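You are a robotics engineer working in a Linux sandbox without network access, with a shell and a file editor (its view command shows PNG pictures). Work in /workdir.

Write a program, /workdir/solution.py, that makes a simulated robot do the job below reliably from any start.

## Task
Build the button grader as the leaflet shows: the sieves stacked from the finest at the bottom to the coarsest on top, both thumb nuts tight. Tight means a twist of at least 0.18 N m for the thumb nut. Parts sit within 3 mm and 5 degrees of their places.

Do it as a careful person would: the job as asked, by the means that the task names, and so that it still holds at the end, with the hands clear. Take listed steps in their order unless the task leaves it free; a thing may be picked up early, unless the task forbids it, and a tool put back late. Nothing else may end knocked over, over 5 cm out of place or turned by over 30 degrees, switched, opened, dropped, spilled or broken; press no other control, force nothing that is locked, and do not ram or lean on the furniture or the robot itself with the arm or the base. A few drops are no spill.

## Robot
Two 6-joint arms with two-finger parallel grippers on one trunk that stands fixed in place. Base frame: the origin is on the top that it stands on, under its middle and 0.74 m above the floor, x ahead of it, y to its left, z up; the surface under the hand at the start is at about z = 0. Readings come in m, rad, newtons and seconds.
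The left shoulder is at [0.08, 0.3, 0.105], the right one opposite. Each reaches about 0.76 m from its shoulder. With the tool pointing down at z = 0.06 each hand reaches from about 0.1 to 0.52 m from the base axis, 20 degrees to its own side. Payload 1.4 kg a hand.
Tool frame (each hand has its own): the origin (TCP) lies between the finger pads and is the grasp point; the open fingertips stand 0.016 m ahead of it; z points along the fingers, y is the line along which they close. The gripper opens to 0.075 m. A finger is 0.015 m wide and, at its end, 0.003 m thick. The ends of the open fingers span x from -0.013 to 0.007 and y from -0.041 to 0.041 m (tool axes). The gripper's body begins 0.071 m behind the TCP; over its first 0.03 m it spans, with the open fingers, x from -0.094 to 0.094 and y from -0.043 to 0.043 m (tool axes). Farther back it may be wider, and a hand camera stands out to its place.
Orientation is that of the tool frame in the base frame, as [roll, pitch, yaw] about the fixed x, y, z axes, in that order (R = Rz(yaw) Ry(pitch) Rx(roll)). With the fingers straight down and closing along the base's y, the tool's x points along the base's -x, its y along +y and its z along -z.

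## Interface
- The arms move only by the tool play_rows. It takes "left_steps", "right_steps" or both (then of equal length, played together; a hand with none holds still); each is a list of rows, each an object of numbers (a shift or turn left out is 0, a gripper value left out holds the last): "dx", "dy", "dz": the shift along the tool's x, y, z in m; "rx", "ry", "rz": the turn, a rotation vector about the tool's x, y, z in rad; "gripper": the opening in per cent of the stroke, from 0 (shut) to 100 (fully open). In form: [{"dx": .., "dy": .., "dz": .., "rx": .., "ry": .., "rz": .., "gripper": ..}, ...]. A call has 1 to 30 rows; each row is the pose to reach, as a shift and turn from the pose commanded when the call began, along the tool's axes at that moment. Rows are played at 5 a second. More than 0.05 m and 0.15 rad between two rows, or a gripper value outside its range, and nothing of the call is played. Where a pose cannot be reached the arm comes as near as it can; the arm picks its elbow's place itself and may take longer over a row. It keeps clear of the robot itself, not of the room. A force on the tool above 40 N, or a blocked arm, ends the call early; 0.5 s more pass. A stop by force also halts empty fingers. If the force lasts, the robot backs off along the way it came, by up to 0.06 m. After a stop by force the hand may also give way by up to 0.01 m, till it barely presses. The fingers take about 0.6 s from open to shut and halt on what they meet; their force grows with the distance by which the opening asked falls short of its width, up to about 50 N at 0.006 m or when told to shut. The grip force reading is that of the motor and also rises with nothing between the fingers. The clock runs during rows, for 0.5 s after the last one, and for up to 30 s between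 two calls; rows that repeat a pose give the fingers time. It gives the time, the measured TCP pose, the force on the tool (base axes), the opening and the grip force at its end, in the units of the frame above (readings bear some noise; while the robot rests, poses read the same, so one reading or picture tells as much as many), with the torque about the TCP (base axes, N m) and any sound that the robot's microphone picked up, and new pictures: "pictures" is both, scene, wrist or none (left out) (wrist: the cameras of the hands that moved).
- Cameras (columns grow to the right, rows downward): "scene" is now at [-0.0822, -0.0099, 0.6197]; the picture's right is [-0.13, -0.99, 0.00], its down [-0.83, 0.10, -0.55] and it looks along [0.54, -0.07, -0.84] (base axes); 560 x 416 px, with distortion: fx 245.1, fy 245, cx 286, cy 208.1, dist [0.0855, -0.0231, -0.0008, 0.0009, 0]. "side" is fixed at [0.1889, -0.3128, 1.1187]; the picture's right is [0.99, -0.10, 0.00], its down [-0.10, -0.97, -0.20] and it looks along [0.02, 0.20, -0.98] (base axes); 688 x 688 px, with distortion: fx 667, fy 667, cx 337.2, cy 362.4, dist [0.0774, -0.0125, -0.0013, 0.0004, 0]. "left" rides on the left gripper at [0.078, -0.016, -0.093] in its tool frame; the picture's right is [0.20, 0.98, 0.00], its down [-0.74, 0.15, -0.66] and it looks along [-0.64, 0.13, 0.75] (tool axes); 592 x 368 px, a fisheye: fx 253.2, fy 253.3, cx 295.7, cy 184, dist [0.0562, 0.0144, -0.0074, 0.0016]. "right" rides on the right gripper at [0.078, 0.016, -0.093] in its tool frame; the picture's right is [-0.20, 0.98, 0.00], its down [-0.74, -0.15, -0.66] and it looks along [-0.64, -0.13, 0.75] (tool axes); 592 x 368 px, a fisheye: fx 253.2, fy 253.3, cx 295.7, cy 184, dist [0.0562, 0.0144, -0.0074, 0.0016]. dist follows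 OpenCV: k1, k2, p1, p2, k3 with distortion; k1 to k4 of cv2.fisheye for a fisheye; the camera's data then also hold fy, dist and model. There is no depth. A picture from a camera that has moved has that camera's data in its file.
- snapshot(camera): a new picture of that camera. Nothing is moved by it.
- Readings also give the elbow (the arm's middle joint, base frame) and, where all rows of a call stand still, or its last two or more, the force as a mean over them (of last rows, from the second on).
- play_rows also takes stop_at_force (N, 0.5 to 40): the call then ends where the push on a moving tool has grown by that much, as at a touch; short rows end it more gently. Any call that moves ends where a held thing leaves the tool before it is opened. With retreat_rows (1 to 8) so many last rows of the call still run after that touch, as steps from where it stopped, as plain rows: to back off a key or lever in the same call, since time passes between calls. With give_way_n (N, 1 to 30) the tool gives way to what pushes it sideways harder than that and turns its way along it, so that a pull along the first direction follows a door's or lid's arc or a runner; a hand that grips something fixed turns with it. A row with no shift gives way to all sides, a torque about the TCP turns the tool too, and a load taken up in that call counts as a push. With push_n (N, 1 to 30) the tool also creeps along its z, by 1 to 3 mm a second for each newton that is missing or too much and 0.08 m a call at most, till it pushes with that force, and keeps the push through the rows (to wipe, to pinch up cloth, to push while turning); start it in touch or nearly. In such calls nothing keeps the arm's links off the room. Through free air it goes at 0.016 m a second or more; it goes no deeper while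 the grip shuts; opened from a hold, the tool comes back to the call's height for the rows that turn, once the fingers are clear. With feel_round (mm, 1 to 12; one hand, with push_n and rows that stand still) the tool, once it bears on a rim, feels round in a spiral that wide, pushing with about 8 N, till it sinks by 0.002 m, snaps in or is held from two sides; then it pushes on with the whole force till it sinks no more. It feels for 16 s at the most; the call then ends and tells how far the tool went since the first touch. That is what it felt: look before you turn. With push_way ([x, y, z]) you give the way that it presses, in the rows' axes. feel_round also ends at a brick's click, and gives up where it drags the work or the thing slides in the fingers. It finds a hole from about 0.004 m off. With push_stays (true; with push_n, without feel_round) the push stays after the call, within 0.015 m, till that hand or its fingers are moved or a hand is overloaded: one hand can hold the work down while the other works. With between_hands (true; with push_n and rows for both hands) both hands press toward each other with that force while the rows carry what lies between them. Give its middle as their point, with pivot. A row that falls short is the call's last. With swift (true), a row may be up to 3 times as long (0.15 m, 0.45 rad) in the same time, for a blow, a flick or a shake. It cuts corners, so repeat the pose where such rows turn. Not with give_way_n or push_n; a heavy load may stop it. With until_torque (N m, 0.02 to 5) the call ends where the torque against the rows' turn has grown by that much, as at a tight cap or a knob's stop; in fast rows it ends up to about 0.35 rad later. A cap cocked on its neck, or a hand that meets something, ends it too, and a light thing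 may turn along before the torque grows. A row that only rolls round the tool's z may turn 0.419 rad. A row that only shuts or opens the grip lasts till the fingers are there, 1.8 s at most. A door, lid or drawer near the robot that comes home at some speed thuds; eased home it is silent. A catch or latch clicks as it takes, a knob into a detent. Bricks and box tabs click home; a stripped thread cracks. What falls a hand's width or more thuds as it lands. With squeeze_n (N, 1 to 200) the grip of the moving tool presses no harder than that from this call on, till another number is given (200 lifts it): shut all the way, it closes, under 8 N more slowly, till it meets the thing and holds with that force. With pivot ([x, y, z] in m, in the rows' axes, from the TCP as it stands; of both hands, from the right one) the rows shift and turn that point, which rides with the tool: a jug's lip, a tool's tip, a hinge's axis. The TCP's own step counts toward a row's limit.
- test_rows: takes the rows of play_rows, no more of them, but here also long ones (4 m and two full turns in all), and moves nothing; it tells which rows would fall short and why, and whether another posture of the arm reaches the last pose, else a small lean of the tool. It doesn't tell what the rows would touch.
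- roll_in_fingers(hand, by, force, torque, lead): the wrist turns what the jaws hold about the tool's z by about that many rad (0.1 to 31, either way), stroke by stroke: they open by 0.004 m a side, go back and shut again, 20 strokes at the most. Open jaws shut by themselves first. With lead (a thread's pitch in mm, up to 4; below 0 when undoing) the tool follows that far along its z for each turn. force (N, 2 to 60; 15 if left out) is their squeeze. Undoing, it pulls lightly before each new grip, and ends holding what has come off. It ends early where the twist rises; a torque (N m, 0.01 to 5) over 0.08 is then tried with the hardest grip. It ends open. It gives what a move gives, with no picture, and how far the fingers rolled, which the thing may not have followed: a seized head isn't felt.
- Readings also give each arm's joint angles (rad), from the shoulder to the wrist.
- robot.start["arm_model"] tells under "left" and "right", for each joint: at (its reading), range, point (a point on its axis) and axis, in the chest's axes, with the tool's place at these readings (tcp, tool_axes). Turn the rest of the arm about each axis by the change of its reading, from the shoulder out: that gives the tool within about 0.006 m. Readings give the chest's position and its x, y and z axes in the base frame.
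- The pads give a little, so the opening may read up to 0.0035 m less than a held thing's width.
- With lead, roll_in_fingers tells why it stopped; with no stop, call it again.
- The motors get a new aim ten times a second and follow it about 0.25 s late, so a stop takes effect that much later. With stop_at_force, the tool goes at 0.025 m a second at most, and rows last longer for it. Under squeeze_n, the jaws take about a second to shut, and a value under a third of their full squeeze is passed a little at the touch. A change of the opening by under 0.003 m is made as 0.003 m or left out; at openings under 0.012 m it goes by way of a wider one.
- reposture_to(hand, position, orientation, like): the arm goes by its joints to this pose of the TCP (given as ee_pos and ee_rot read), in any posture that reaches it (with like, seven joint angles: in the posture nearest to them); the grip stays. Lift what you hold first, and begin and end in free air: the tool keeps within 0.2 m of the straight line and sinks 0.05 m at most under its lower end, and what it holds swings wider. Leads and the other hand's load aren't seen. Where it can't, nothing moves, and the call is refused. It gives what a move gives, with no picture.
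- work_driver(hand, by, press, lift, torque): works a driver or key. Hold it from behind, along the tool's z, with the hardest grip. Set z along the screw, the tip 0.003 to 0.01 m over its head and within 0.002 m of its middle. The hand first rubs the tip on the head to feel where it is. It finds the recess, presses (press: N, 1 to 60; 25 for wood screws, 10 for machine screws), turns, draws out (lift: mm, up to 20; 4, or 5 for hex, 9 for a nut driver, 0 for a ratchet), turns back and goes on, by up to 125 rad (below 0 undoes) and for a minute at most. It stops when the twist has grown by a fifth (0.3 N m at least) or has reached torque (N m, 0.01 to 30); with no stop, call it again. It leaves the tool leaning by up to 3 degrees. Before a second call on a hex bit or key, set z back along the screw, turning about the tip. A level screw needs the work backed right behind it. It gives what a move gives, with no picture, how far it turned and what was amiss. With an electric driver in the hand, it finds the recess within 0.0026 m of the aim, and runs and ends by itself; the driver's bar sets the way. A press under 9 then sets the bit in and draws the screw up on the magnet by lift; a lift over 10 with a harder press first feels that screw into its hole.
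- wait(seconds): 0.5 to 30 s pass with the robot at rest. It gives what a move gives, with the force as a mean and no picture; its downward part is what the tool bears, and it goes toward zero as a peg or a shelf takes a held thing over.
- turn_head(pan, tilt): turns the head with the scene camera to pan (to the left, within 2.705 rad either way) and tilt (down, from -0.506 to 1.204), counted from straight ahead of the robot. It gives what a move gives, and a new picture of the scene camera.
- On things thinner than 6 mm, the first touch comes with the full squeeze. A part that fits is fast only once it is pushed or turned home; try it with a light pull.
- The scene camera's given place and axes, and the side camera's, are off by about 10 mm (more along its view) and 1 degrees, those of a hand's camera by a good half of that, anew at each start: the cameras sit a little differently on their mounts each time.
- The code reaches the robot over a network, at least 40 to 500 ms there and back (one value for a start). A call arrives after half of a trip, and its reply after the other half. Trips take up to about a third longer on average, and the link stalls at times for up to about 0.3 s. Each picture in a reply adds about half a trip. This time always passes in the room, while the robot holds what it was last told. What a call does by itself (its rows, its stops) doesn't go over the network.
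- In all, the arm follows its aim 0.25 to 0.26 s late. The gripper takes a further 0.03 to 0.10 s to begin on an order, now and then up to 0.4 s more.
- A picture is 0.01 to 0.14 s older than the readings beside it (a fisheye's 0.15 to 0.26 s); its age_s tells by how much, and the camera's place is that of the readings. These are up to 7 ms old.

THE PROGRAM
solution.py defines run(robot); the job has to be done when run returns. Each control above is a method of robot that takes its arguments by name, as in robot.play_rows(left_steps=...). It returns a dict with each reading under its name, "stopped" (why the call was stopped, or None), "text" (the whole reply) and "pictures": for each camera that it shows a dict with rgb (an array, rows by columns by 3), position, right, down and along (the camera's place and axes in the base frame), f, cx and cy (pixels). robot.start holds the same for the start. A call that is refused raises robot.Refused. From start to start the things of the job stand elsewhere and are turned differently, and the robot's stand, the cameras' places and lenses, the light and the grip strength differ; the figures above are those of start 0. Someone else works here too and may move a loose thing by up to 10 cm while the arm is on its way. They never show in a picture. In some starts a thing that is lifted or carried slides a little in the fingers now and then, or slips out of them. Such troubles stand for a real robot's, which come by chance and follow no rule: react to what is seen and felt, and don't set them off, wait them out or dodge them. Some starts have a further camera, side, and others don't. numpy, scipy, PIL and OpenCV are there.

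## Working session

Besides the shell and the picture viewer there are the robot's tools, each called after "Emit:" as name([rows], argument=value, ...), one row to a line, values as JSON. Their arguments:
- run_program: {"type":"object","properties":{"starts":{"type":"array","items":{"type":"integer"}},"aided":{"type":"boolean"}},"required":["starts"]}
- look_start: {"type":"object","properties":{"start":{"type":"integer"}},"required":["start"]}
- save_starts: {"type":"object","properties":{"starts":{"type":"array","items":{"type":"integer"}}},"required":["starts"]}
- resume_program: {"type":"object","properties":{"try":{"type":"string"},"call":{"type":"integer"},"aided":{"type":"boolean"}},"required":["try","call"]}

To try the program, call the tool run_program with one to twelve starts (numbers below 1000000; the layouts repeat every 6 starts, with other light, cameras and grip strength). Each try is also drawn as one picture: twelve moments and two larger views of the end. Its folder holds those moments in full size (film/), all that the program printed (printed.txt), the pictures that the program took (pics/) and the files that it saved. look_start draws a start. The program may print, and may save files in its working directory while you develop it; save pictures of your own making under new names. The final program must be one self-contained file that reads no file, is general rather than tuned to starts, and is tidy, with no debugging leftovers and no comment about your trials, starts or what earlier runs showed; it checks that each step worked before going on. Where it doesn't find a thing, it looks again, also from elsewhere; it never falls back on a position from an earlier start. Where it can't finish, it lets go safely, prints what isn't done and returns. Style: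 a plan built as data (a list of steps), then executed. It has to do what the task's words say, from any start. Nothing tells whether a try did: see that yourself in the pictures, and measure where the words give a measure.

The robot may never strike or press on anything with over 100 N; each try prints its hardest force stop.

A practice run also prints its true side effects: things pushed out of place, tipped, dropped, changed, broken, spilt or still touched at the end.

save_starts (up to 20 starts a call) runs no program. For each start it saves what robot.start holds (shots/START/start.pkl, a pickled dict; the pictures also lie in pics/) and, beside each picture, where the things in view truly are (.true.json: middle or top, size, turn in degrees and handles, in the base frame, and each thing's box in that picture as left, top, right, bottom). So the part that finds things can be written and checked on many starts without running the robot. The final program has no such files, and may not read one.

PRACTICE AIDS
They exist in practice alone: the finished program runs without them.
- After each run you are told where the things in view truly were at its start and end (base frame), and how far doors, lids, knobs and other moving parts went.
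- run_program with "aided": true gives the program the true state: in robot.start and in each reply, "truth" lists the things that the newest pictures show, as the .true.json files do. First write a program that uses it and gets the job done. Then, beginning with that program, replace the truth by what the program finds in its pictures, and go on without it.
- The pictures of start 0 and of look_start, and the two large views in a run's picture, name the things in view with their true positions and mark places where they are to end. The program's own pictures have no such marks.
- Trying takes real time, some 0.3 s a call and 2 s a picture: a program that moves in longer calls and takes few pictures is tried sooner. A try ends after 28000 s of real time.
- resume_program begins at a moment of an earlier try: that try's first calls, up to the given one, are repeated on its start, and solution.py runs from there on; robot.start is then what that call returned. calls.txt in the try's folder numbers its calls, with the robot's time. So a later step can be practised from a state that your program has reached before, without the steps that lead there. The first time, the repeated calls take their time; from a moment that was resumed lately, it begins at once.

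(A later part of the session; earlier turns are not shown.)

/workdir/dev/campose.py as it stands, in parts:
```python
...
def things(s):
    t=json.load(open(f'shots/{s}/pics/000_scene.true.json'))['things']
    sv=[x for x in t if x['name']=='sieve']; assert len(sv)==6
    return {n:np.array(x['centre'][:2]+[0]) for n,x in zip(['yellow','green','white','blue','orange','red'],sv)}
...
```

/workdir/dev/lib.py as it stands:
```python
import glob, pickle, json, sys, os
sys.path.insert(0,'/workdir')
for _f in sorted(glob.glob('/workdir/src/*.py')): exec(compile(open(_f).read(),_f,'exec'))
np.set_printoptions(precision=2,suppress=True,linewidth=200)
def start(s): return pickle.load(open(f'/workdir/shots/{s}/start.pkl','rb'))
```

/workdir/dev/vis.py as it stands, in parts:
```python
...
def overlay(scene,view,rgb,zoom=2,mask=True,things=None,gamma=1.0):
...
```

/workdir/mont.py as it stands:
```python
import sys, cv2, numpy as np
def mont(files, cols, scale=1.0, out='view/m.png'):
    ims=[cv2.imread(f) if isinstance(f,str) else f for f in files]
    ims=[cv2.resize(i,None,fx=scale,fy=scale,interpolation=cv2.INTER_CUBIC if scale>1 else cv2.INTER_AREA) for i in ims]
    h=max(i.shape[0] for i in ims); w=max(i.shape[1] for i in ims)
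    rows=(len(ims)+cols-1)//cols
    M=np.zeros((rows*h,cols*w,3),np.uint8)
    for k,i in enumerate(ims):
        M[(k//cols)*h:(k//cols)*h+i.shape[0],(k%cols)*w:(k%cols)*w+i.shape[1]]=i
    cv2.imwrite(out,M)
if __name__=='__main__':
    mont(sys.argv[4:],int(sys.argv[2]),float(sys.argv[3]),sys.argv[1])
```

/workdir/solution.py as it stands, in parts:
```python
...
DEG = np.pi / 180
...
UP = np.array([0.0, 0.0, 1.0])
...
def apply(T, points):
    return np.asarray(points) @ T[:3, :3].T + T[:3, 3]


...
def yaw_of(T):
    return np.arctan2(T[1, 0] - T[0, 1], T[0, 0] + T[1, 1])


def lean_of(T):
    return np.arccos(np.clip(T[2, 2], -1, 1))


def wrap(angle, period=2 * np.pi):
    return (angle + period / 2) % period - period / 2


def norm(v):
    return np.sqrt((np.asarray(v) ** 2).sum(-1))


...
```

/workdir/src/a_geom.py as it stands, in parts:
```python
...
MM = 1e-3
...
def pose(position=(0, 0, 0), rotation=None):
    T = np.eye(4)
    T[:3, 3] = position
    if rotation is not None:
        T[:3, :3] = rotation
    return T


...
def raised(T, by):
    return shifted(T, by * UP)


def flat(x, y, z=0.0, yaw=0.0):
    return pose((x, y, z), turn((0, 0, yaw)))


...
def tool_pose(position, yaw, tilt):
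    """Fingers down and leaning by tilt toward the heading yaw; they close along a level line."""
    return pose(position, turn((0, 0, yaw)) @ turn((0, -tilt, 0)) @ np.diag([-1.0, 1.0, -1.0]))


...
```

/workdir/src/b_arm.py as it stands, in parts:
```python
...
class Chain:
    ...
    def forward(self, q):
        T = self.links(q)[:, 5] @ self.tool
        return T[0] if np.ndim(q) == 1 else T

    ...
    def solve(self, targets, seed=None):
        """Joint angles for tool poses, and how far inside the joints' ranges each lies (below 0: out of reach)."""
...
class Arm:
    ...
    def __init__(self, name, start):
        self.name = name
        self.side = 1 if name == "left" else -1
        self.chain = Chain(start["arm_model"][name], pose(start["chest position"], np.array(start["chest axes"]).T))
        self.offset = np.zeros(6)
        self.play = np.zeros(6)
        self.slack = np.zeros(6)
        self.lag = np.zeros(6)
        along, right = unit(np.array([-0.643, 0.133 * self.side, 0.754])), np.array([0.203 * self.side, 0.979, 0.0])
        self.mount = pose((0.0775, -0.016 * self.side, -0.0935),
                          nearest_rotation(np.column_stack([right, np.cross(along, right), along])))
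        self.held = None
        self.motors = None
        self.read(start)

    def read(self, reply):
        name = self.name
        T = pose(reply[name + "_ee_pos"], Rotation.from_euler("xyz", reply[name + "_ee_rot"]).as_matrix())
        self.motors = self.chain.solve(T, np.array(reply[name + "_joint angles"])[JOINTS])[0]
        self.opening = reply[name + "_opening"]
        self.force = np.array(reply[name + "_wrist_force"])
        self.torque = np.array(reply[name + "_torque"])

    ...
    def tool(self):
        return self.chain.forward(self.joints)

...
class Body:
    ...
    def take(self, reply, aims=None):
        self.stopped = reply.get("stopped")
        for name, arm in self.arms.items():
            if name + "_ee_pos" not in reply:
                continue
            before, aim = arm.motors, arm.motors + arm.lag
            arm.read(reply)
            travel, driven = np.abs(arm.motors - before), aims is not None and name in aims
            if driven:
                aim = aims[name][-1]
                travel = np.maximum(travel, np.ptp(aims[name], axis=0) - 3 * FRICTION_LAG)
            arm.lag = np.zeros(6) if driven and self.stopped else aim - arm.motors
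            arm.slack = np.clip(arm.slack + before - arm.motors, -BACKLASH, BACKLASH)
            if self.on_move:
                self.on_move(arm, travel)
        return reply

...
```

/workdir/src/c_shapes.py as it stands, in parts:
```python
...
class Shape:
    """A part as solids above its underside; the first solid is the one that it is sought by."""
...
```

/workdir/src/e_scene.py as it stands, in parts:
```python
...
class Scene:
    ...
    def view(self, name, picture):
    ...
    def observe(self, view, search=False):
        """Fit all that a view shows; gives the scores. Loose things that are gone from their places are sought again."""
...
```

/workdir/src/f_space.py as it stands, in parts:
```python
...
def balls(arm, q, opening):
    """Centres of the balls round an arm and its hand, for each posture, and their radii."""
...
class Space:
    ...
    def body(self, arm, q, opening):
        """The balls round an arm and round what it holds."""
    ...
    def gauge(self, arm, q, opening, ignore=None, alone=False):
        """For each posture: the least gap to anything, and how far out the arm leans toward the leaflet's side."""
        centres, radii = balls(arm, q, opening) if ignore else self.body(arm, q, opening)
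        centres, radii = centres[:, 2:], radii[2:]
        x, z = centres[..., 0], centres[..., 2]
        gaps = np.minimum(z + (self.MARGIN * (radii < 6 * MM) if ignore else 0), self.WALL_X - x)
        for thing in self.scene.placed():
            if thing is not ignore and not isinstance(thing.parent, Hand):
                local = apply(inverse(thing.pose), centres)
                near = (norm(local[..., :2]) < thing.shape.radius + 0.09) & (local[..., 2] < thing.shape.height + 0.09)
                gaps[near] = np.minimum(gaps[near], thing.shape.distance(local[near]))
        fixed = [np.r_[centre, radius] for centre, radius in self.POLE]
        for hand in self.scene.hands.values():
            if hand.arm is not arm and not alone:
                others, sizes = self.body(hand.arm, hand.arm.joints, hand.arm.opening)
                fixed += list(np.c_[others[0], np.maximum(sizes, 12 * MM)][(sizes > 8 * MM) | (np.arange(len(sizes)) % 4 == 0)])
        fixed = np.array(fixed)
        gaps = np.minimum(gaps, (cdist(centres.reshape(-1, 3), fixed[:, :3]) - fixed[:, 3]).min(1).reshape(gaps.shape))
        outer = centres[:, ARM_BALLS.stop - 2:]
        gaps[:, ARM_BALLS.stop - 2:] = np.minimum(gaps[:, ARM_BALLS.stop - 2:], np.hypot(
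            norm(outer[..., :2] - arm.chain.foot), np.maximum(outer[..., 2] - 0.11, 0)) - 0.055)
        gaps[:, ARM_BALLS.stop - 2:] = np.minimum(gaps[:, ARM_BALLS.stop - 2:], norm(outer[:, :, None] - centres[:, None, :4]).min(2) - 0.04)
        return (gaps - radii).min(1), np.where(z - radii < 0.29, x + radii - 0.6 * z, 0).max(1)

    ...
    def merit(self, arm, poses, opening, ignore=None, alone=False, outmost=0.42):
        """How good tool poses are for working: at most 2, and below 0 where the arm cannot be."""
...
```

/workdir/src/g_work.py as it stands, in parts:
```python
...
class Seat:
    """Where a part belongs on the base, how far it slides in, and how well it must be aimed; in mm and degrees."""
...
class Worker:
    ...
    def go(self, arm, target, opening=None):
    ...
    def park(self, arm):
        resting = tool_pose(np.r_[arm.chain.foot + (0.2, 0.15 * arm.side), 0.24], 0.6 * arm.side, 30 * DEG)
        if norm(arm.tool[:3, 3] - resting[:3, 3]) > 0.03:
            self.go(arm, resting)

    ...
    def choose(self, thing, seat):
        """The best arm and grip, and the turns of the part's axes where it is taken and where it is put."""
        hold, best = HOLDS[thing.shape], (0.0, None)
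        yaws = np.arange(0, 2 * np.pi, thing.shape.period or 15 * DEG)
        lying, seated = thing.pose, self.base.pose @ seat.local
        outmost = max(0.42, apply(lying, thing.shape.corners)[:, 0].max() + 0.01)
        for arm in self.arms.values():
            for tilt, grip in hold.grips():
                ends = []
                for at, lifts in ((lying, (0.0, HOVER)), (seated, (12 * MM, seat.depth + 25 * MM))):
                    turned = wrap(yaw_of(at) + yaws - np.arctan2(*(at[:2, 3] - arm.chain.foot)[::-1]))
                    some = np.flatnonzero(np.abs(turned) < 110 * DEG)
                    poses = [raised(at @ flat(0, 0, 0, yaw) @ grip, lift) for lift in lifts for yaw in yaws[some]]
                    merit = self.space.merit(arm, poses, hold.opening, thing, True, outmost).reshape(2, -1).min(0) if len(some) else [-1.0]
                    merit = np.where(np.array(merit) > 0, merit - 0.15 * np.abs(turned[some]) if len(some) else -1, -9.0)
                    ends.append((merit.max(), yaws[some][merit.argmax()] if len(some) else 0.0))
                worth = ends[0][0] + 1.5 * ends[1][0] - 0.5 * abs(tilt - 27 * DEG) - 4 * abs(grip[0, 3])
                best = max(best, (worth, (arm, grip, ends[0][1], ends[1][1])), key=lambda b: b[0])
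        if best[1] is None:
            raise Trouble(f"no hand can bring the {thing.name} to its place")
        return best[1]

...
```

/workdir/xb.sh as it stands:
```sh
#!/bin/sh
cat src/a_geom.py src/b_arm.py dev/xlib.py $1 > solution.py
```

```bash
cd /workdir; cat > src/h_plan.py <<'EOF'
# ---------------------------------------------------------------- the plan

PLAN = [
    ("calibrate the hand cameras", Worker.calibrate),
    ("find the parts", Worker.survey),
    ("set the pan into the ring", Worker.install, "pan", Seat(8, 4)),
    *((f"stack the {tint} sieve", Worker.install, tint, Seat(28 + 24 * k, SPIGOT)) for k, tint in enumerate(SIEVE_COLOURS)),
    ("put the lid on", Worker.install, "lid", Seat(172, SPIGOT)),
    ("lay the bar over the posts", Worker.install, "bar", Seat(SHOULDER, 35, yaw=0.4)),
    ("put on the first washer", Worker.install, "washer 1", Seat(216, 21, x=-POST_X)),
    ("put on the second washer", Worker.install, "washer 2", Seat(216, 21, x=POST_X)),
]


def execute(worker, steps):
    for what, action, *arguments in steps:
        action(worker, *arguments)


def run(robot):
    execute(Worker(robot), PLAN)
EOF
cat > dev/harness.py <<'EOF'


# ================================================================ development harness
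import io, pickle, time, traceback, os, glob
np.set_printoptions(precision=1, suppress=True, linewidth=220, floatmode="fixed")
TRUE = {'grader base': 'base', 'catch pan': 'pan', 'sieve': 'sieve', 'grader lid': 'lid', 'clamp bar': 'bar', 'rubber washer': 'washer', 'thumb nut': 'nut'}
G = globals()


def _names():
    out = {k: v for k, v in G.items() if isinstance(v, (type, Shape)) and (isinstance(v, Shape) or v.__module__ == Shape.__module__)}
    out.update({'sieve ' + k: v for k, v in SIEVES.items()})
    return out


def freeze(obj):
    names = {id(v): k for k, v in _names().items()}

    class P(pickle.Pickler):
        def persistent_id(self, o):
            return 'robot' if isinstance(o, Spy) else names.get(id(o))
    f = io.BytesIO()
    P(f).dump(obj)
    return f.getvalue()


def thaw(data, robot=None):
    names = {**_names(), 'robot': robot}

    class U(pickle.Unpickler):
        def persistent_load(self, k):
            return names[k]
    w = U(io.BytesIO(data)).load()
    for hand in w.scene.hands.values():
        hand.arm.offset, hand.arm.play = w.scene.estimate.x[hand.offset], w.scene.estimate.x[hand.play]
    return w


class Spy:
    def __init__(self, robot, calls=0):
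        self.robot, self.start, self.Refused = robot, robot.start, robot.Refused
        self.calls, self.truth, self.time, self.pics, self.worker, self.trail = calls, [], 0.0, 0, None, []

    def __getattr__(self, name):
        def call(**kw):
            self.calls += 1
            reply = getattr(self.robot, name)(**kw)
            self.time = reply.get('time', self.time)
            self.trail.append((self.calls, name, {k: v for k, v in kw.items() if not k.endswith('_steps')},
                               {k: v for k, v in reply.items() if k not in ('pictures', 'text', 'truth')}))
            if reply.get('stopped'):
                log('STOPPED', reply['stopped'])
            if reply.get('sound'):
                log('SOUND', reply['sound'])
            if name == 'snapshot':
                self.pics += 1
                self.truth = reply.get('truth') or []
                if CONFIG.get('keep', True):
                    pic = reply['pictures'][kw['camera']]
                    with open('looks.pkl', 'ab') as f:
                        pickle.dump(dict(call=self.calls, cam=kw['camera'], pic={k: v for k, v in pic.items() if k != 'rgb'},
                                         truth=self.truth, state=freeze(self.worker)), f)
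            return reply
        return call


def log(*a):
    with open('log.txt', 'a') as f:
        print(f'[{SPY.calls} {SPY.time:.0f}s]', *a, file=f)


def say(*a):
    log(*a)
    print(f'[{SPY.calls}]', *a)


def true_of(thing):
    kind = 'sieve' if thing.name in SIEVES else thing.name.split()[0]
    c = apply(thing.pose, UP * thing.shape.height / 2)
    some = [t for t in SPY.truth if TRUE.get(t['name']) == kind]
    return (min(some, key=lambda t: norm(c - t['centre'])), c) if some else (None, c)


def err_of(thing):
    t, c = true_of(thing)
    if t is None:
        return '-'
    e = f"{(c - t['centre']) * 1000} tilt {lean_of(thing.pose) / DEG:.1f}/{t['tilt']}"
    return e + (f" yaw {wrap(yaw_of(thing.pose) / DEG - t['yaw'], 180):.1f}" if thing.shape.period else '')


def show(a):
    if isinstance(a, np.ndarray) and a.shape == (6,):
        return np.r_[a[:3] * 1000, a[3:] / DEG]
    return round(float(a), 2) if isinstance(a, (float, np.floating)) else a


def note(self, *what):
    log('  ', *map(show, what))


def look(self, *names, _look=Worker.look, **kw):
    scores = _look(self, *names, **kw)
    focus = [a.held for a in self.arms.values() if a.held] + [self.base] + ([FOCUS[0]] if FOCUS else [])
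    log('   look', *names, ' '.join(f'{t.name}:{s:.2f}' for t, s in scores.items()), '|', *(f'{t.name} {err_of(t)};' for t in dict.fromkeys(focus) if t.known))
    return scores


def pick(self, thing, *a, _pick=Worker.pick, **kw):
    FOCUS[:] = [thing]
    return _pick(self, thing, *a, **kw)


FOCUS = []
Worker.note, Worker.look, Worker.pick = note, look, pick


def steps_from(worker, first, last):
    for k, step in list(enumerate(PLAN))[first:last]:
        pickle.dump((k, freeze(worker)), open(f'ck_{SPY.calls}.pkl', 'wb'))
        say(f'STEP {k} {step[0]} t={SPY.time:.0f} pics={SPY.pics} cpu={time.process_time():.0f}')
        yield step


def run(robot):
    global SPY
    first = 0
    if CONFIG.get('resume'):
        folder, call = CONFIG['resume']
        SPY = Spy(robot, call)
        first, data = pickle.load(open(f'/workdir/runs/{folder}/ck_{call}.pkl', 'rb'))
        worker = thaw(data, SPY)
    else:
        SPY = Spy(robot)
        worker = Worker(SPY)
    SPY.worker = worker
    try:
        execute(worker, steps_from(worker, first, CONFIG.get('last')))
        pickle.dump((CONFIG.get('last'), freeze(worker)), open(f'ck_{SPY.calls}.pkl', 'wb'))
        say(f'END t={SPY.time:.0f} pics={SPY.pics} cpu={time.process_time():.0f}')
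    except Exception:
        say(traceback.format_exc()[-900:])
    finally:
        pickle.dump(SPY.trail, open('trail.pkl', 'wb'))
EOF
cat > build.sh <<'EOF'
#!/bin/sh
# usage: build.sh            -> final solution
#        build.sh "dict(...)" -> with the development harness
cd /workdir
cat src/*.py > solution.py
if [ -n "$1" ]; then printf '\nCONFIG = %s\n' "$1" >> solution.py; cat dev/harness.py >> solution.py; fi
python3 -m py_compile solution.py
EOF
chmod +x build.sh; ./build.sh "dict(last=3)"
```

```text
(no output)
```

Emit:
run_program(starts=[0], aided=true)

```text
start 0: the program ran to its end; ended at 114 s after 66 calls; force stops 0; side effects: none; picture: runs/012_start0/film.png
truly, at the start (base frame, m): grader base middle [0.27, -0.057, 0.118], turned -90.0 degrees; catch pan middle [0.182, -0.241, 0.013], turned -84.0 degrees; sieve middle [0.368, 0.26, 0.015], turned -117.0 degrees; sieve middle [0.212, -0.414, 0.015], turned -89.0 degrees; sieve middle [0.233, 0.13, 0.015], turned -99.0 degrees; sieve middle [0.381, -0.248, 0.015], turned -93.0 degrees; sieve middle [0.214, 0.289, 0.015], turned -74.0 degrees; sieve middle [0.368, 0.13, 0.015], turned -72.0 degrees; grader lid middle [0.383, -0.391, 0.014], turned -82.0 degrees; clamp bar middle [0.41, -0.058, 0.007], turned -95.0 degrees; rubber washer middle [0.391, 0.391, 0.005], turned -82.0 degrees; rubber washer middle [0.48, -0.417, 0.005], turned -75.0 degrees; thumb nut middle [0.273, 0.393, 0.009], turned -114.0 degrees; thumb nut middle [0.231, -0.505, 0.009], turned -110.0 degrees; leaflet middle [0.569, 0.242, 0.133], turned -88.0 degrees
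truly, at the end (base frame, m): grader base middle [0.27, -0.057, 0.118], turned -90.0 degrees; catch pan middle [0.182, -0.241, 0.013], turned -84.0 degrees; sieve middle [0.368, 0.26, 0.015], turned -117.0 degrees; sieve middle [0.212, -0.414, 0.015], turned -89.0 degrees; sieve middle [0.233, 0.13, 0.015], turned -99.0 degrees; sieve middle [0.381, -0.248, 0.015], turned -93.0 degrees; sieve middle [0.214, 0.289, 0.015], turned -74.0 degrees; sieve middle [0.368, 0.13, 0.015], turned -72.0 degrees; grader lid middle [0.383, -0.391, 0.014], turned -82.0 degrees; clamp bar middle [0.41, -0.058, 0.007], turned -95.0 degrees; rubber washer middle [0.391, 0.391, 0.005], turned -82.0 degrees; rubber washer middle [0.48, -0.417, 0.005], turned -75.0 degrees; thumb nut middle [0.273, 0.393, 0.009], turned -114.0 degrees; thumb nut middle [0.231, -0.505, 0.009], turned -110.0 degrees
truly, parts that move: light switch rocker turns from -7 (shut) to 7 (open) degrees: 7 at the start, 7 to 7 on the way, 7 at the end
[0] STEP 0 calibrate the hand cameras t=0 pics=0 cpu=0
[20] STEP 1 find the parts t=32 pics=4 cpu=1
[42] STEP 2 set the pan into the ring t=78 pics=11 cpu=5
[66] Traceback (most recent call last):
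  File "solution.py", line 1568, in run
    execute(worker, steps_from(worker, first, CONFIG.get('last')))
    ~~~~~~~^^^^^^^^^^^^^^^^^^^^^^^^^^^^^^^^^^^^^^^^^^^^^^^^^^^^^^^
  File "solution.py", line 1424, in execute
    action(worker, *arguments)
    ~~~~~~^^^^^^^^^^^^^^^^^^^^
  File "solution.py", line 1400, in install
    arm, yaw = self.pick(self.things[name], seat)
               ~~~~~~~~~^^^^^^^^^^^^^^^^^^^^^^^^^
  File "solution.py", line 1541, in pick
    return _pick(self, thing, *a, **kw)
  File "solution.py", line 1328, in pick
    raise Trouble(f"the fingers missed the {thing.name}")
<run_path>.Trouble: the fingers missed the pan
```

```bash
cd /workdir; cut -c1-330 runs/012_start0/log.txt | head -40; python3 - <<'EOF'
import pickle
t=pickle.load(open('runs/012_start0/trail.pkl','rb'))
print(t[-1]); print(t[-2][3]['right_opening'])
EOF
```

```text
[0 0s] STEP 0 calibrate the hand cameras t=0 pics=0 cpu=0
[20 32s] STEP 1 find the parts t=32 pics=4 cpu=1
[23 35s]    look scene base:0.78 yellow:0.89 green:0.73 white:0.87 blue:0.84 orange:0.83 red:0.96 bar:0.84 lid:1.00 pan:0.70 nut 1:1.00 nut 2:0.98 washer 1:1.00 washer 2:1.00 | base [-2.8  4.1  0.3] tilt 0.0/0 yaw -0.3;
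[26 45s]    look left base:0.89 yellow:0.86 green:0.91 white:0.88 blue:0.69 orange:0.90 red:0.90 bar:0.95 pan:0.68 | base [-3.5 -2.2  0.3] tilt 0.0/0 yaw -0.2;
[30 56s]    look right base:0.70 yellow:0.76 white:0.94 blue:0.68 red:0.84 bar:0.94 | base [-0.1 -1.8  0.4] tilt 0.0/0 yaw 0.1;
[33 61s]    look left base:0.83 yellow:0.86 white:0.96 orange:1.00 red:0.77 bar:0.91 nut 1:0.78 washer 2:1.00 | base [-1.1  1.1  0.5] tilt 0.2/0 yaw 0.3;
[36 68s]    look right base:0.89 green:0.79 blue:0.61 bar:0.91 lid:0.99 nut 2:0.92 washer 1:1.00 | base [4.9 2.3 0.7] tilt 0.2/0 yaw 1.6;
[39 73s]    look left yellow:0.97 nut 1:0.92 washer 2:1.00 | base [4.6 2.7 0.7] tilt 0.2/0 yaw 1.6;
[42 78s]    look right green:0.65 lid:0.99 nut 2:0.85 washer 1:1.00 | base [1.7 1.5 0.7] tilt 0.2/0 yaw 1.2;
[42 78s] STEP 2 set the pan into the ring t=78 pics=11 cpu=5
[47 92s]    look left base:0.72 green:0.86 blue:0.91 lid:0.00 pan:0.53 washer 1:1.00 | base [ 2.2 -0.4  0.7] tilt 0.1/0 yaw 1.2; pan [ 0.6 -0.9 -0.4] tilt 0.0/0;
[50 96s]    look left base:0.71 green:0.83 blue:0.91 pan:0.66 washer 1:1.00 | base [ 2.4 -0.5  0.7] tilt 0.1/0 yaw 1.2; pan [ 0.7 -1.0 -0.4] tilt 0.1/0;
[58 104s]    look left base:0.67 green:0.87 blue:0.89 pan:0.63 nut 2:0.58 washer 1:1.00 | base [ 2.5 -0.3  0.7] tilt 0.1/0 yaw 1.2; pan [ 1.4 -0.9 -0.4] tilt 0.1/0;
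[66 114s] Traceback (most recent call last):
  File "solution.py", line 1568, in run
    execute(worker, steps_from(worker, first, CONFIG.get('last')))
    ~~~~~~~^^^^^^^^^^^^^^^^^^^^^^^^^^^^^^^^^^^^^^^^^^^^^^^^^^^^^^^
  File "solution.py", line 1424, in execute
    action(worker, *arguments)
    ~~~~~~^^^^^^^^^^^^^^^^^^^^
  File "solution.py", line 1400, in install
    arm, yaw = self.pick(self.things[name], seat)
               ~~~~~~~~~^^^^^^^^^^^^^^^^^^^^^^^^^
  File "solution.py", line 1541, in pick
    return _pick(self, thing, *a, **kw)
  File "solution.py", line 1328, in pick
    raise Trouble(f"the fingers missed the {thing.name}")
<run_path>.Trouble: the fingers missed the pan

(66, 'play_rows', {'squeeze_n': 200}, {'stopped': None, 'time': 114.2, 'left_ee_pos': [0.1349, -0.2336, 0.145], 'left_ee_rot': [3.037, 0.572, 1.566], 'left_wrist_force': [1.6, -10.9, 1.7], 'left_mean force': [1.77, -10.41, 1.67], 'left_torque': [-0.07, 0.03, 0.08], 'left_opening': 0.0, 'left_grip_force': 34.9, 'left_joint angles': [1.45, 0.764, 0.0, 0.747, 1.051, 1.607, -0.105], 'left_elbow': [0.0838, 0.099, 0.2951], 'right_ee_pos': [0.2573, -0.4483, 0.2423], 'right_ee_rot': [-3.14, 0.511, 2.572], 'right_wrist_force': [-0.3, -1.2, -2.4], 'right_mean force': [-0.16, -1.24, -2.7], 'right_torque': [-0.19, -0.03, 0.02], 'right_opening': 0.075, 'right_grip_force': 0.1, 'right_joint angles': [-0.658, -0.293, 0.0, 1.628, 1.299, 1.529, -0.079], 'right_elbow': [0.015, -0.265, 0.358], "left joints allow a turn about the tool's z of": [0.0, -2.269], 'chest position': [0.0001, 0.0, 0.105], 'chest axes': [[1.0, 0.0, 0.0], [0.0, 1.0, 0.0], [0.0, 0.0, 1.0]], 'head pan, tilt': [0.0, 0.998]})
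0.075
```

View /workdir/runs/012_start0/film.png

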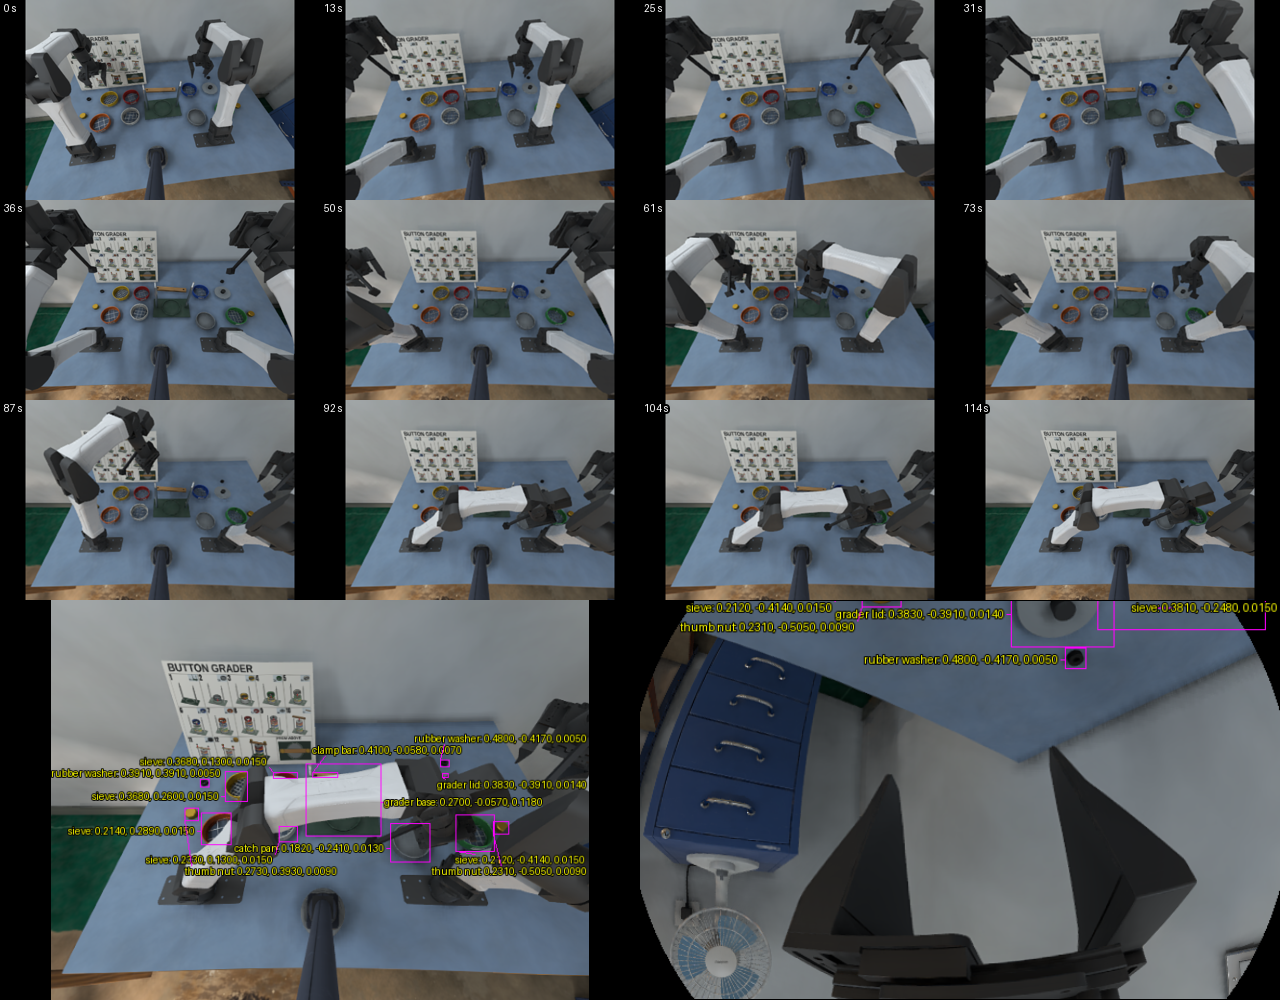

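```bash
cd /workdir; cat > dev/rl.py <<'EOF'
from vis import *
import io, time
_h=open('/workdir/dev/harness.py').read()
import lib
_ns=vars(lib); _ns['CONFIG']={}
exec(compile(_h[:_h.index('def log(')],'harness','exec'),_ns)
thaw,freeze=_ns['thaw'],_ns['freeze']
def ck(run,call): return thaw(pickle.load(open(f'/workdir/runs/{run}/ck_{call}.pkl','rb'))[1])
def looks(run):
    out={}
    with open(f'/workdir/runs/{run}/looks.pkl','rb') as f:
        while True:
            try: d=pickle.load(f)
            except EOFError: break
            out[d['call']]=d
    return out
def trail(run): return pickle.load(open(f'/workdir/runs/{run}/trail.pkl','rb'))
def pic_of(run,d):
    fs=glob.glob(f"/workdir/runs/{run}/pics/{d['call']:03d}_{d['cam']}.png")
    return dict(d['pic'],rgb=cv2.imread(fs[0])[...,::-1].copy())
def replay(run,call,zoom=2,gamma=0.8,observe=True,L=None):
    d=(L or looks(run))[call]; w=thaw(d['state']); p=pic_of(run,d); v=w.scene.view(d['cam'],p)
    sc=w.scene.observe(v) if observe else {}
    return w,v,p,sc,overlay(w.scene,v,p['rgb'],zoom,gamma=gamma)
EOF
cd dev; python3 - <<'EOF'
from rl import *
np.set_printoptions(precision=3)
for c,n,kw,r in trail('012_start0')[42:]:
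    print(c,n,r['left_ee_pos'],r['left_ee_rot'],r['left_wrist_force'],{k:v for k,v in r.items() if not k.startswith(('left_','right_','chest','head','time','stopped'))})
print(sorted(os.listdir('/workdir/runs/012_start0/pics')))
EOF
```

```text
43 play_rows [0.2297, 0.4879, 0.137] [3.137, 0.164, -2.419] [-3.5, -4.6, -4.3] {"right joints allow a turn about the tool's z of": [2.269, -2.094]}
44 play_rows [0.3801, 0.079, 0.2031] [-3.119, 0.389, 2.203] [-9.6, 5.4, -7.5] {"left joints allow a turn about the tool's z of": [1.745, -2.443]}
45 play_rows [0.129, -0.2308, 0.1133] [3.103, 0.505, 1.625] [0.6, 0.0, 3.0] {'left hand out of reach, approached as far as the arm can': 'row 17 (row 17: the arm would meet the other arm; short by 0.01 m and 0.035 rad)', "left joints allow a turn about the tool's z of": [0.0, -1.92]}
46 wait [0.1298, -0.2326, 0.1138] [3.101, 0.513, 1.635] [1.3, -0.3, 3.3] {}Traceback (most recent call last):
  File "<stdin>", line 4, in <module>
KeyError: 'left_ee_pos'
```

```bash
cd /workdir/dev; python3 - <<'EOF'
from rl import *
np.set_printoptions(precision=3)
for c,n,kw,r in trail('012_start0')[45:]:
    if 'left_ee_pos' in r: print(c,n,r['left_ee_pos'],r['left_ee_rot'],r['left_wrist_force'],{k:v for k,v in r.items() if not k.startswith(('left_','right_','chest','head','time','stopped','left j'))})
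    else: print(c,n,r)
print(sorted(os.listdir('/workdir/runs/012_start0/pics'))[:8])
w=ck('012_start0',42)
th=w.things['pan']; seat=PLAN[2][3]; hold=HOLDS[PAN]
arm=w.arms['right']
t=time.time(); w.choose(th,seat); print(time.time()-t)
yaws=np.arange(-180,180,15)*DEG
for tilt in (0,10,15,25):
  for spot in hold.spots:
    grip=tool_pose(spot,0.0,tilt*DEG)@pose(-PAD)
    for at,l in ((th.pose,0),(w.base.pose@seat.local,0.012)):
        poses=[raised(flat(*at[:3,3],y)@grip,l) for y in yaws]
        print(tilt,spot[1],' '.join(f'{m:4.1f}' if m>0 else '   .' for m in w.space.merit(arm,poses,hold.opening,th,True)))
EOF
```

```text
46 wait [0.1298, -0.2326, 0.1138] [3.101, 0.513, 1.635] [1.3, -0.3, 3.3] {}
47 snapshot {'stopped': None, 'taken': ''}
48 play_rows [0.1296, -0.2326, 0.1134] [3.101, 0.513, 1.635] [1.1, -0.4, 3.2] {'left hand out of reach, approached as far as the arm can': 'row 1 (row 1: the arm would meet the other arm; short by 0.006 m and 0.017 rad)'}
49 wait [0.1292, -0.2325, 0.1132] [3.101, 0.511, 1.635] [0.9, -0.1, 3.2] {}
50 snapshot {'stopped': None, 'taken': ''}
51 play_rows [0.1291, -0.2325, 0.1129] [3.101, 0.511, 1.635] [1.0, -0.3, 2.7] {'left hand out of reach, approached as far as the arm can': 'row 1 (row 1: the arm would meet the other arm; short by 0.004 m and 0.0 rad)'}
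52 play_rows [0.129, -0.2324, 0.1127] [3.101, 0.511, 1.635] [2.2, -0.3, 3.1] {'left hand out of reach, approached as far as the arm can': 'row 1 (row 1: the arm would meet the other arm; short by 0.008 m and 0.017 rad)'}
53 play_rows [0.1289, -0.2325, 0.1124] [3.101, 0.511, 1.635] [0.0, 4.3, 0.0] {'left hand out of reach, approached as far as the arm can': 'row 1 (row 1: the arm would meet the other arm; short by 0.007 m and 0.017 rad)'}
54 play_rows [0.1289, -0.2325, 0.1123] [3.102, 0.51, 1.636] [-0.1, 5.2, 1.5] {'left hand out of reach, approached as far as the arm can': 'row 1 (row 1: the arm would meet the other arm; short by 0.008 m and 0.017 rad)'}
55 play_rows [0.1288, -0.2325, 0.1122] [3.102, 0.51, 1.636] [0.0, 5.0, 1.2] {'left hand out of reach, approached as far as the arm can': 'row 1 (row 1: the arm would meet the other arm; short by 0.009 m and 0.017 rad)'}
56 play_rows [0.1331, -0.2395, 0.1063] [3.087, 0.531, 1.656] [0.9, -0.8, 3.8] {'left hand out of reach, approached as far as the arm can': 'row 2 (row 2: the arm would meet the other arm; short by 0.004 m and 0.017 rad)'}
57 wait [0.1332, -0.2402, 0.1057] [3.088, 0.534, 1.658] [1.5, -0.8, 3.4] {}
58 snapshot {'stopped': None, 'taken': ''}
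59 play_rows [0.1331, -0.2402, 0.1053] [3.088, 0.532, 1.658] [0.8, -0.9, 3.8] {'left hand out of reach, approached as far as the arm can': 'row 1 (row 1: the arm would meet the other arm; short by 0.019 m and 0.035 rad)'}
60 play_rows [0.1328, -0.2404, 0.1052] [3.088, 0.532, 1.658] [1.3, -2.2, 2.8] {'left hand out of reach, approached as far as the arm can': 'row 1 (row 1: the arm would meet the other arm; short by 0.004 m and 0.017 rad)'}
61 play_rows [0.1328, -0.2404, 0.105] [3.085, 0.532, 1.658] [0.8, -0.6, 3.7] {'left hand out of reach, approached as far as the arm can': 'row 1 (row 1: the arm would meet the other arm; short by 0.008 m and 0.017 rad)'}
62 play_rows [0.1328, -0.2404, 0.1048] [3.086, 0.531, 1.658] [1.0, 0.5, 3.1] {'left hand out of reach, approached as far as the arm can': 'row 1 (row 1: the arm would meet the other arm; short by 0.008 m and 0.017 rad)'}
63 play_rows [0.1329, -0.2403, 0.1044] [3.086, 0.531, 1.658] [0.4, 0.1, 3.1] {'left hand out of reach, approached as far as the arm can': 'row 1 (row 1: the arm would meet the other arm; short by 0.008 m and 0.017 rad)'}
64 play_rows [0.1329, -0.2402, 0.1042] [3.086, 0.531, 1.658] [1.0, 0.1, 3.0] {'left hand out of reach, approached as far as the arm can': 'row 1 (row 1: the arm would meet the other arm; short by 0.009 m and 0.017 rad)'}
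65 play_rows [0.1351, -0.2343, 0.1448] [3.038, 0.574, 1.567] [1.2, -2.8, -2.9] {}
66 play_rows [0.1349, -0.2336, 0.145] [3.037, 0.572, 1.566] [1.6, -10.9, 1.7] {}
['000_left.json', '000_left.png', '000_right.json', '000_right.png', '000_scene.json', '000_scene.png', '000_side.json', '000_side.png']
0.48438096046447754
0 0.0485    .    .    .    .    .    .    .  2.0  2.0  2.0  2.0    .    .    .    .    .    .    .    .    .    .    .    .    .
0 0.0485    .    .    .    .    .    .    .  1.6    .    .    .  1.6    .    .    .    .    .    .    .    .    .    .    .  1.2
0 -0.0485    .    .    .    .    .    .    .    .    .    .  1.8    .    .    .    .  1.9  2.0  1.7    .    .    .    .  1.8    .
0 -0.0485    .    .    .    .    .    .    .    .    .    .    .    .    .  1.5  1.9  1.6    .    .    .    .    .    .    .    .
10 0.0485    .    .    .    .    .    .    .  2.0  2.0    .    .    .    .    .    .    .    .    .    .    .    .    .    .    .
10 0.0485    .    .    .    .    .    .    .    .    .    .  1.5    .    .    .    .    .    .    .    .    .    .    .  1.6    .
10 -0.0485    .    .    .    .    .    .    .    .    .    .  1.5    .    .    .    .  1.5  2.0  2.0  1.9  1.5    .    .    .    .
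10 -0.0485    .    .    .    .    .    .    .    .    .    .    .    .    .    .  1.7  1.4    .    .  1.6    .    .    .    .    .
15 0.0485    .    .    .    .    .    .  1.3  1.9    .    .    .    .    .  1.7    .    .    .    .    .    .    .    .    .    .
15 0.0485    .    .    .    .    .    .    .    .    .    .  1.4    .    .    .    .    .    .    .    .    .    .    .  1.3    .
15 -0.0485    .    .    .    .    .    .    .    .    .    .    .    .    .    .    .    .  2.0  2.0  2.0  1.9  1.7    .    .    .
15 -0.0485    .    .    .    .    .    .    .    .    .    .    .    .    .    .    .  1.4    .    .  1.9    .    .    .    .    .
25 0.0485    .    .    .    .    .    .    .    .    .    .    .  2.0  2.0  1.8    .    .    .    .    .    .    .    .    .    .
25 0.0485    .    .    .    .    .    .    .    .    .    .    .    .    .    .    .    .    .  1.7  2.0  1.8    .    .    .    .
25 -0.0485    .    .    .    .    .    .    .    .    .    .    .    .    .    .    .  1.4  2.0  2.0  2.0  2.0  1.8    .    .    .
25 -0.0485    .    .    .    .    .    .    .    .    .    .    .    .    .    .    .    .    .  1.4  2.0  2.0  1.9    .    .    .
```

```bash
cd /workdir/dev; python3 - <<'EOF'
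from rl import *
L=looks('012_start0')
for c in (47,58):
    w=thaw(L[c]['state']); a,b=w.arms['left'],w.arms['right']
    ca,ra=balls(a,a.motors,a.opening); cb,rb=balls(b,b.motors,b.opening)
    D=cdist(ca[0],cb[0])-ra[:,None]-rb[None]
    for k in np.argsort(D.ravel())[:4]:
        i,j=np.unravel_index(k,D.shape); print(c,i,j,round(D[i,j]*1000),ca[0,i]*1000,ra[i],cb[0,j]*1000,rb[j])
EOF
```

```text
47 66 3 6 [ 105.6 -278.0  207.3] 0.013000000000000001 [  55.9 -296.7  189.3] 0.037
47 71 4 6 [  98.7 -267.4  224.9] 0.014 [  45.8 -288.9  231.4] 0.037
47 67 3 11 [ 104.5 -261.5  197.9] 0.013000000000000001 [  55.9 -296.7  189.3] 0.037
47 71 3 12 [  98.7 -267.4  224.9] 0.014 [  55.9 -296.7  189.3] 0.037
58 66 3 6 [ 109.1 -284.4  199.7] 0.013000000000000001 [  55.8 -296.7  189.3] 0.037
58 71 3 7 [ 101.6 -273.7  217.0] 0.014 [  55.8 -296.7  189.3] 0.037
58 71 4 9 [ 101.6 -273.7  217.0] 0.014 [  45.7 -288.9  231.4] 0.037
58 67 3 9 [ 107.7 -268.2  190.1] 0.013000000000000001 [  55.8 -296.7  189.3] 0.037
```

```bash
cd /workdir; python3 - <<'EOF'
import re
def sub(f,a,b,n=1):
    s=open(f).read(); assert s.count(a)>=1,(f,a); open(f,'w').write(s.replace(a,b) if n==0 else s.replace(a,b,n))
sub('src/b_arm.py','''        self.held = None
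''','''        self.rest = self.chain.solve(tool_pose(np.r_[self.chain.foot + (0.2, 0.15 * self.side), 0.24], 0.6 * self.side, 30 * DEG))[0]
        self.held = None
''')
sub('src/b_arm.py','''        self.stopped = reply.get("stopped")
''','''        self.stopped = reply.get("stopped") or next((reply[key] for key in reply if "out of reach" in key), None)
''')
sub('src/f_space.py','''            if hand.arm is not arm and not alone:
                others, sizes = self.body(hand.arm, hand.arm.joints, hand.arm.opening)
                fixed += list(np.c_[others[0], np.maximum(sizes, 12 * MM)][(sizes > 8 * MM) | (np.arange(len(sizes)) % 4 == 0)])''',
'''            if hand.arm is not arm:
                others, sizes = self.body(hand.arm, hand.arm.rest if alone else hand.arm.joints, hand.arm.opening)
                fixed += list(np.c_[others[0], np.maximum(sizes, 12 * MM) + 12 * MM][(sizes > 8 * MM) | (np.arange(len(sizes)) % 4 == 0)])''')
sub('src/g_work.py','''        resting = tool_pose(np.r_[arm.chain.foot + (0.2, 0.15 * arm.side), 0.24], 0.6 * arm.side, 30 * DEG)
        if norm(arm.tool[:3, 3] - resting[:3, 3]) > 0.03:
            self.go(arm, resting)''','''        if np.abs(arm.joints - arm.rest).max() > 5 * DEG:
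            self.go(arm, arm.chain.forward(arm.rest))''')
sub('src/g_work.py','''- 4 * abs(grip[0, 3])''','''- 4 * abs(grip[0, 3]) + 2 * arm.side * lying[1, 3]''')
EOF
cat > dev/ed.py <<'EOF'
def sub(f,a,b,n=1):
    f='/workdir/'+f; s=open(f).read(); assert s.count(a)>=1,(f,a); open(f,'w').write(s.replace(a,b) if n==0 else s.replace(a,b,n))
EOF
./build.sh "dict(last=4)"
```

```text
(no output)
```

Emit:
run_program(starts=[0], aided=true)

```text
start 0: the program ran to its end; ended at 254 s after 160 calls; force stops 0; side effects: grader pan is still touched; picture: runs/013_start0/film.png
truly, at the start (base frame, m): grader base middle [0.27, -0.057, 0.118], turned -90.0 degrees; catch pan middle [0.182, -0.241, 0.013], turned -84.0 degrees; sieve middle [0.368, 0.26, 0.015], turned -117.0 degrees; sieve middle [0.212, -0.414, 0.015], turned -89.0 degrees; sieve middle [0.233, 0.13, 0.015], turned -99.0 degrees; sieve middle [0.381, -0.248, 0.015], turned -93.0 degrees; sieve middle [0.214, 0.289, 0.015], turned -74.0 degrees; sieve middle [0.368, 0.13, 0.015], turned -72.0 degrees; grader lid middle [0.383, -0.391, 0.014], turned -82.0 degrees; clamp bar middle [0.41, -0.058, 0.007], turned -95.0 degrees; rubber washer middle [0.391, 0.391, 0.005], turned -82.0 degrees; rubber washer middle [0.48, -0.417, 0.005], turned -75.0 degrees; thumb nut middle [0.273, 0.393, 0.009], turned -114.0 degrees; thumb nut middle [0.231, -0.505, 0.009], turned -110.0 degrees; leaflet middle [0.569, 0.242, 0.133], turned -88.0 degrees
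truly, at the end (base frame, m): grader base middle [0.27, -0.057, 0.118], turned -90.0 degrees; catch pan middle [0.271, -0.057, 0.024], turned -26.0 degrees; sieve middle [0.368, 0.26, 0.015], turned -117.0 degrees; sieve middle [0.212, -0.414, 0.015], turned -89.0 degrees; sieve middle [0.233, 0.13, 0.015], turned -99.0 degrees; sieve middle [0.381, -0.248, 0.015], turned -93.0 degrees; sieve middle [0.214, 0.289, 0.015], turned -74.0 degrees; sieve middle [0.368, 0.13, 0.015], turned -72.0 degrees; grader lid middle [0.383, -0.391, 0.014], turned -82.0 degrees; clamp bar middle [0.41, -0.058, 0.007], turned -95.0 degrees; rubber washer middle [0.391, 0.391, 0.005], turned -82.0 degrees; rubber washer middle [0.48, -0.417, 0.005], turned -75.0 degrees; thumb nut middle [0.273, 0.393, 0.009], turned -114.0 degrees; thumb nut middle [0.231, -0.505, 0.009], turned -110.0 degrees; leaflet middle [0.569, 0.242, 0.133], turned -88.0 degrees
truly, parts that move: light switch rocker turns from -7 (shut) to 7 (open) degrees: 7 at the start, 7 to 7 on the way, 7 at the end
[0] STEP 0 calibrate the hand cameras t=0 pics=0 cpu=0
[20] STEP 1 find the parts t=32 pics=4 cpu=1
[42] STEP 2 set the pan into the ring t=78 pics=11 cpu=5
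[160] Traceback (most recent call last):
  File "solution.py", line 1568, in run
    execute(worker, steps_from(worker, first, CONFIG.get('last')))
    ~~~~~~~^^^^^^^^^^^^^^^^^^^^^^^^^^^^^^^^^^^^^^^^^^^^^^^^^^^^^^^
  File "solution.py", line 1424, in execute
    action(worker, *arguments)
    ~~~~~~^^^^^^^^^^^^^^^^^^^^
  File "solution.py", line 1401, in install
    self.place(arm, seat, yaw)
    ~~~~~~~~~~^^^^^^^^^^^^^^^^
  File "solution.py", line 1383, in place
    raise Trouble(f"the {thing.name} does not go into its place")
<run_path>.Trouble: the pan does not go into its place
```

```bash
cd /workdir; cut -c1-330 runs/013_start0/log.txt | sed -n 10,60p | sed -E 's/(yellow|green|white|blue|orange|red|bar|lid|nut .|washer .):[0-9.]+ //g'
```

```text
[42 78s] STEP 2 set the pan into the ring t=78 pics=11 cpu=5
[46 87s]    look right base:0.69 pan:0.61 | base [1.5 1.6 0.7] tilt 0.2/0 yaw 1.2; pan [ 2.1  0.8 -0.4] tilt 0.1/0;
[49 91s]    look right base:0.67 pan:0.64 | base [1.4 1.6 0.7] tilt 0.2/0 yaw 1.2; pan [ 2.8  0.4 -0.4] tilt 0.1/0;
[53 96s]    look right base:0.68 pan:0.72 | base [1.3 1.6 0.7] tilt 0.2/0 yaw 1.2; pan [ 2.9  0.4 -0.4] tilt 0.2/0;
[60 108s]    look right base:0.71 pan:0.84 | pan [ 5.9 -1.0 -1.2] tilt 1.4/2; base [1.3 1.5 0.7] tilt 0.2/0 yaw 1.2;
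[64 116s]    look right scene base:0.85 pan:0.71 | pan [ 2.4  2.4 -2.3] tilt 0.3/1; base [1.5 1.6 0.7] tilt 0.2/0 yaw 1.1;
[67 120s]    look right base:0.74 pan:0.87 | pan [ 1.0  2.3 -2.3] tilt 0.8/0; base [1.5 1.6 0.7] tilt 0.2/0 yaw 1.1;
[73 129s]    look right base:0.65 pan:0.88 | pan [ 1.3  2.0 -2.2] tilt 0.3/1; base [1.6 1.7 0.6] tilt 0.2/0 yaw 1.1;
[78 136s]    look right base:0.64 pan:0.86 | pan [ 1.1  2.0 -2.2] tilt 0.6/1; base [1.6 1.6 0.6] tilt 0.2/0 yaw 1.1;
[84 145s]    look right base:0.62 pan:0.87 | pan [ 0.8  2.2 -1.8] tilt 0.3/1; base [1.6 1.6 0.6] tilt 0.2/0 yaw 1.1;
[86 148s]    step [-0.0  0.2 -1.1  0.5 -0.3  0.2]
[89 153s]    step [-0.7 -0.8 -3.1  0.4 -0.3  0.2]
[92 156s]    look right base:0.74 pan:0.81 | pan [ 1.2  1.5 -2.2] tilt 0.9/1; base [1.7 1.2 0.6] tilt 0.2/0 yaw 1.1;
[92 156s]    down [-1.5 -1.1 -3.7 -0.3  0.7 -0.6]
[95 160s]    look right base:0.63 pan:0.81 | pan [ 0.7  2.1 -1.5] tilt 0.7/1; base [1.9 1.1 0.6] tilt 0.1/0 yaw 1.0;
[101 169s]    look right base:0.68 pan:0.79 | pan [ 1.2  1.3 -2.2] tilt 0.9/1; base [2.0 1.0 0.6] tilt 0.1/0 yaw 1.1;
[107 177s]    look right base:0.71 pan:0.85 | pan [ 0.9  1.1 -2.0] tilt 0.1/1; base [2.0 0.9 0.6] tilt 0.1/0 yaw 1.1;
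[110 183s]    step [-0.1  0.6  0.5  0.7 -0.2 -1.3]
[113 188s]    step [-0.2 -0.2 -2.1  0.5 -0.3 -1.0]
[116 191s]    look right base:0.81 pan:0.70 | pan [1.7 2.3 0.2] tilt 2.6/0; base [2.1 0.9 0.5] tilt 0.1/0 yaw 1.0;
[116 191s]    down [ 0.9 -0.9 -2.2  1.4 -2.3 -0.1]
[119 194s]    look right base:0.75 pan:0.65 | pan [0.7 2.2 0.4] tilt 0.2/3; base [2.1 0.8 0.5] tilt 0.1/0 yaw 0.9;
[125 204s]    look right base:0.77 pan:0.67 | pan [1.2 2.2 0.6] tilt 0.3/3; base [2.3 0.9 0.5] tilt 0.1/0 yaw 0.9;
[128 209s]    step [-0.3 -1.3 -0.7 -0.3 -0.4  0.5]
[131 214s]    step [-0.6 -1.7 -3.6 -0.2 -0.4  0.5]
[134 217s]    look right base:0.83 pan:0.60 | pan [0.7 1.1 0.5] tilt 0.3/4; base [2.4 0.5 0.5] tilt 0.2/0 yaw 0.9;
[134 217s]    down [-0.4 -1.4 -4.5 -0.2  0.1  0.3]
[137 220s]    look right base:0.79 pan:0.61 | pan [1.1 1.2 1.1] tilt 0.6/2; base [2.6 0.2 0.5] tilt 0.2/0 yaw 0.9;
[142 227s]    look right base:0.73 pan:0.62 | pan [0.9 1.1 1.5] tilt 0.9/4; base [2.5 0.1 0.5] tilt 0.2/0 yaw 0.8;
[146 233s]    look right base:0.74 pan:0.62 | pan [1.4 0.9 1.2] tilt 0.8/3; base [ 2.6 -0.1  0.5] tilt 0.2/0 yaw 0.8;
[151 240s]    look right base:0.76 pan:0.77 | pan [1.5 0.1 0.6] tilt 0.8/3; base [ 2.6 -0.2  0.5] tilt 0.2/0 yaw 0.8;
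[154 245s]    step [ 1.5 -1.1 -0.6 -0.2  0.1  0.0]
[157 251s]    step [ 1.2 -1.8 -3.3  0.1  0.3 -0.5]
[160 253s]    look right base:0.79 pan:0.72 | pan [0.7 0.6 0.9] tilt 0.4/3; base [ 2.7 -0.6  0.4] tilt 0.2/0 yaw 0.9;
[160 253s]    down [ 0.9 -0.9 -3.9  0.2 -0.3 -0.4]
[160 253s] Traceback (most recent call last):
  File "solution.py", line 1568, in run
    execute(worker, steps_from(worker, first, CONFIG.get('last')))
    ~~~~~~~^^^^^^^^^^^^^^^^^^^^^^^^^^^^^^^^^^^^^^^^^^^^^^^^^^^^^^^
  File "solution.py", line 1424, in execute
    action(worker, *arguments)
    ~~~~~~^^^^^^^^^^^^^^^^^^^^
  File "solution.py", line 1401, in install
    self.place(arm, seat, yaw)
    ~~~~~~~~~~^^^^^^^^^^^^^^^^
  File "solution.py", line 1383, in place
    raise Trouble(f"the {thing.name} does not go into its place")
<run_path>.Trouble: the pan does not go into its place
```

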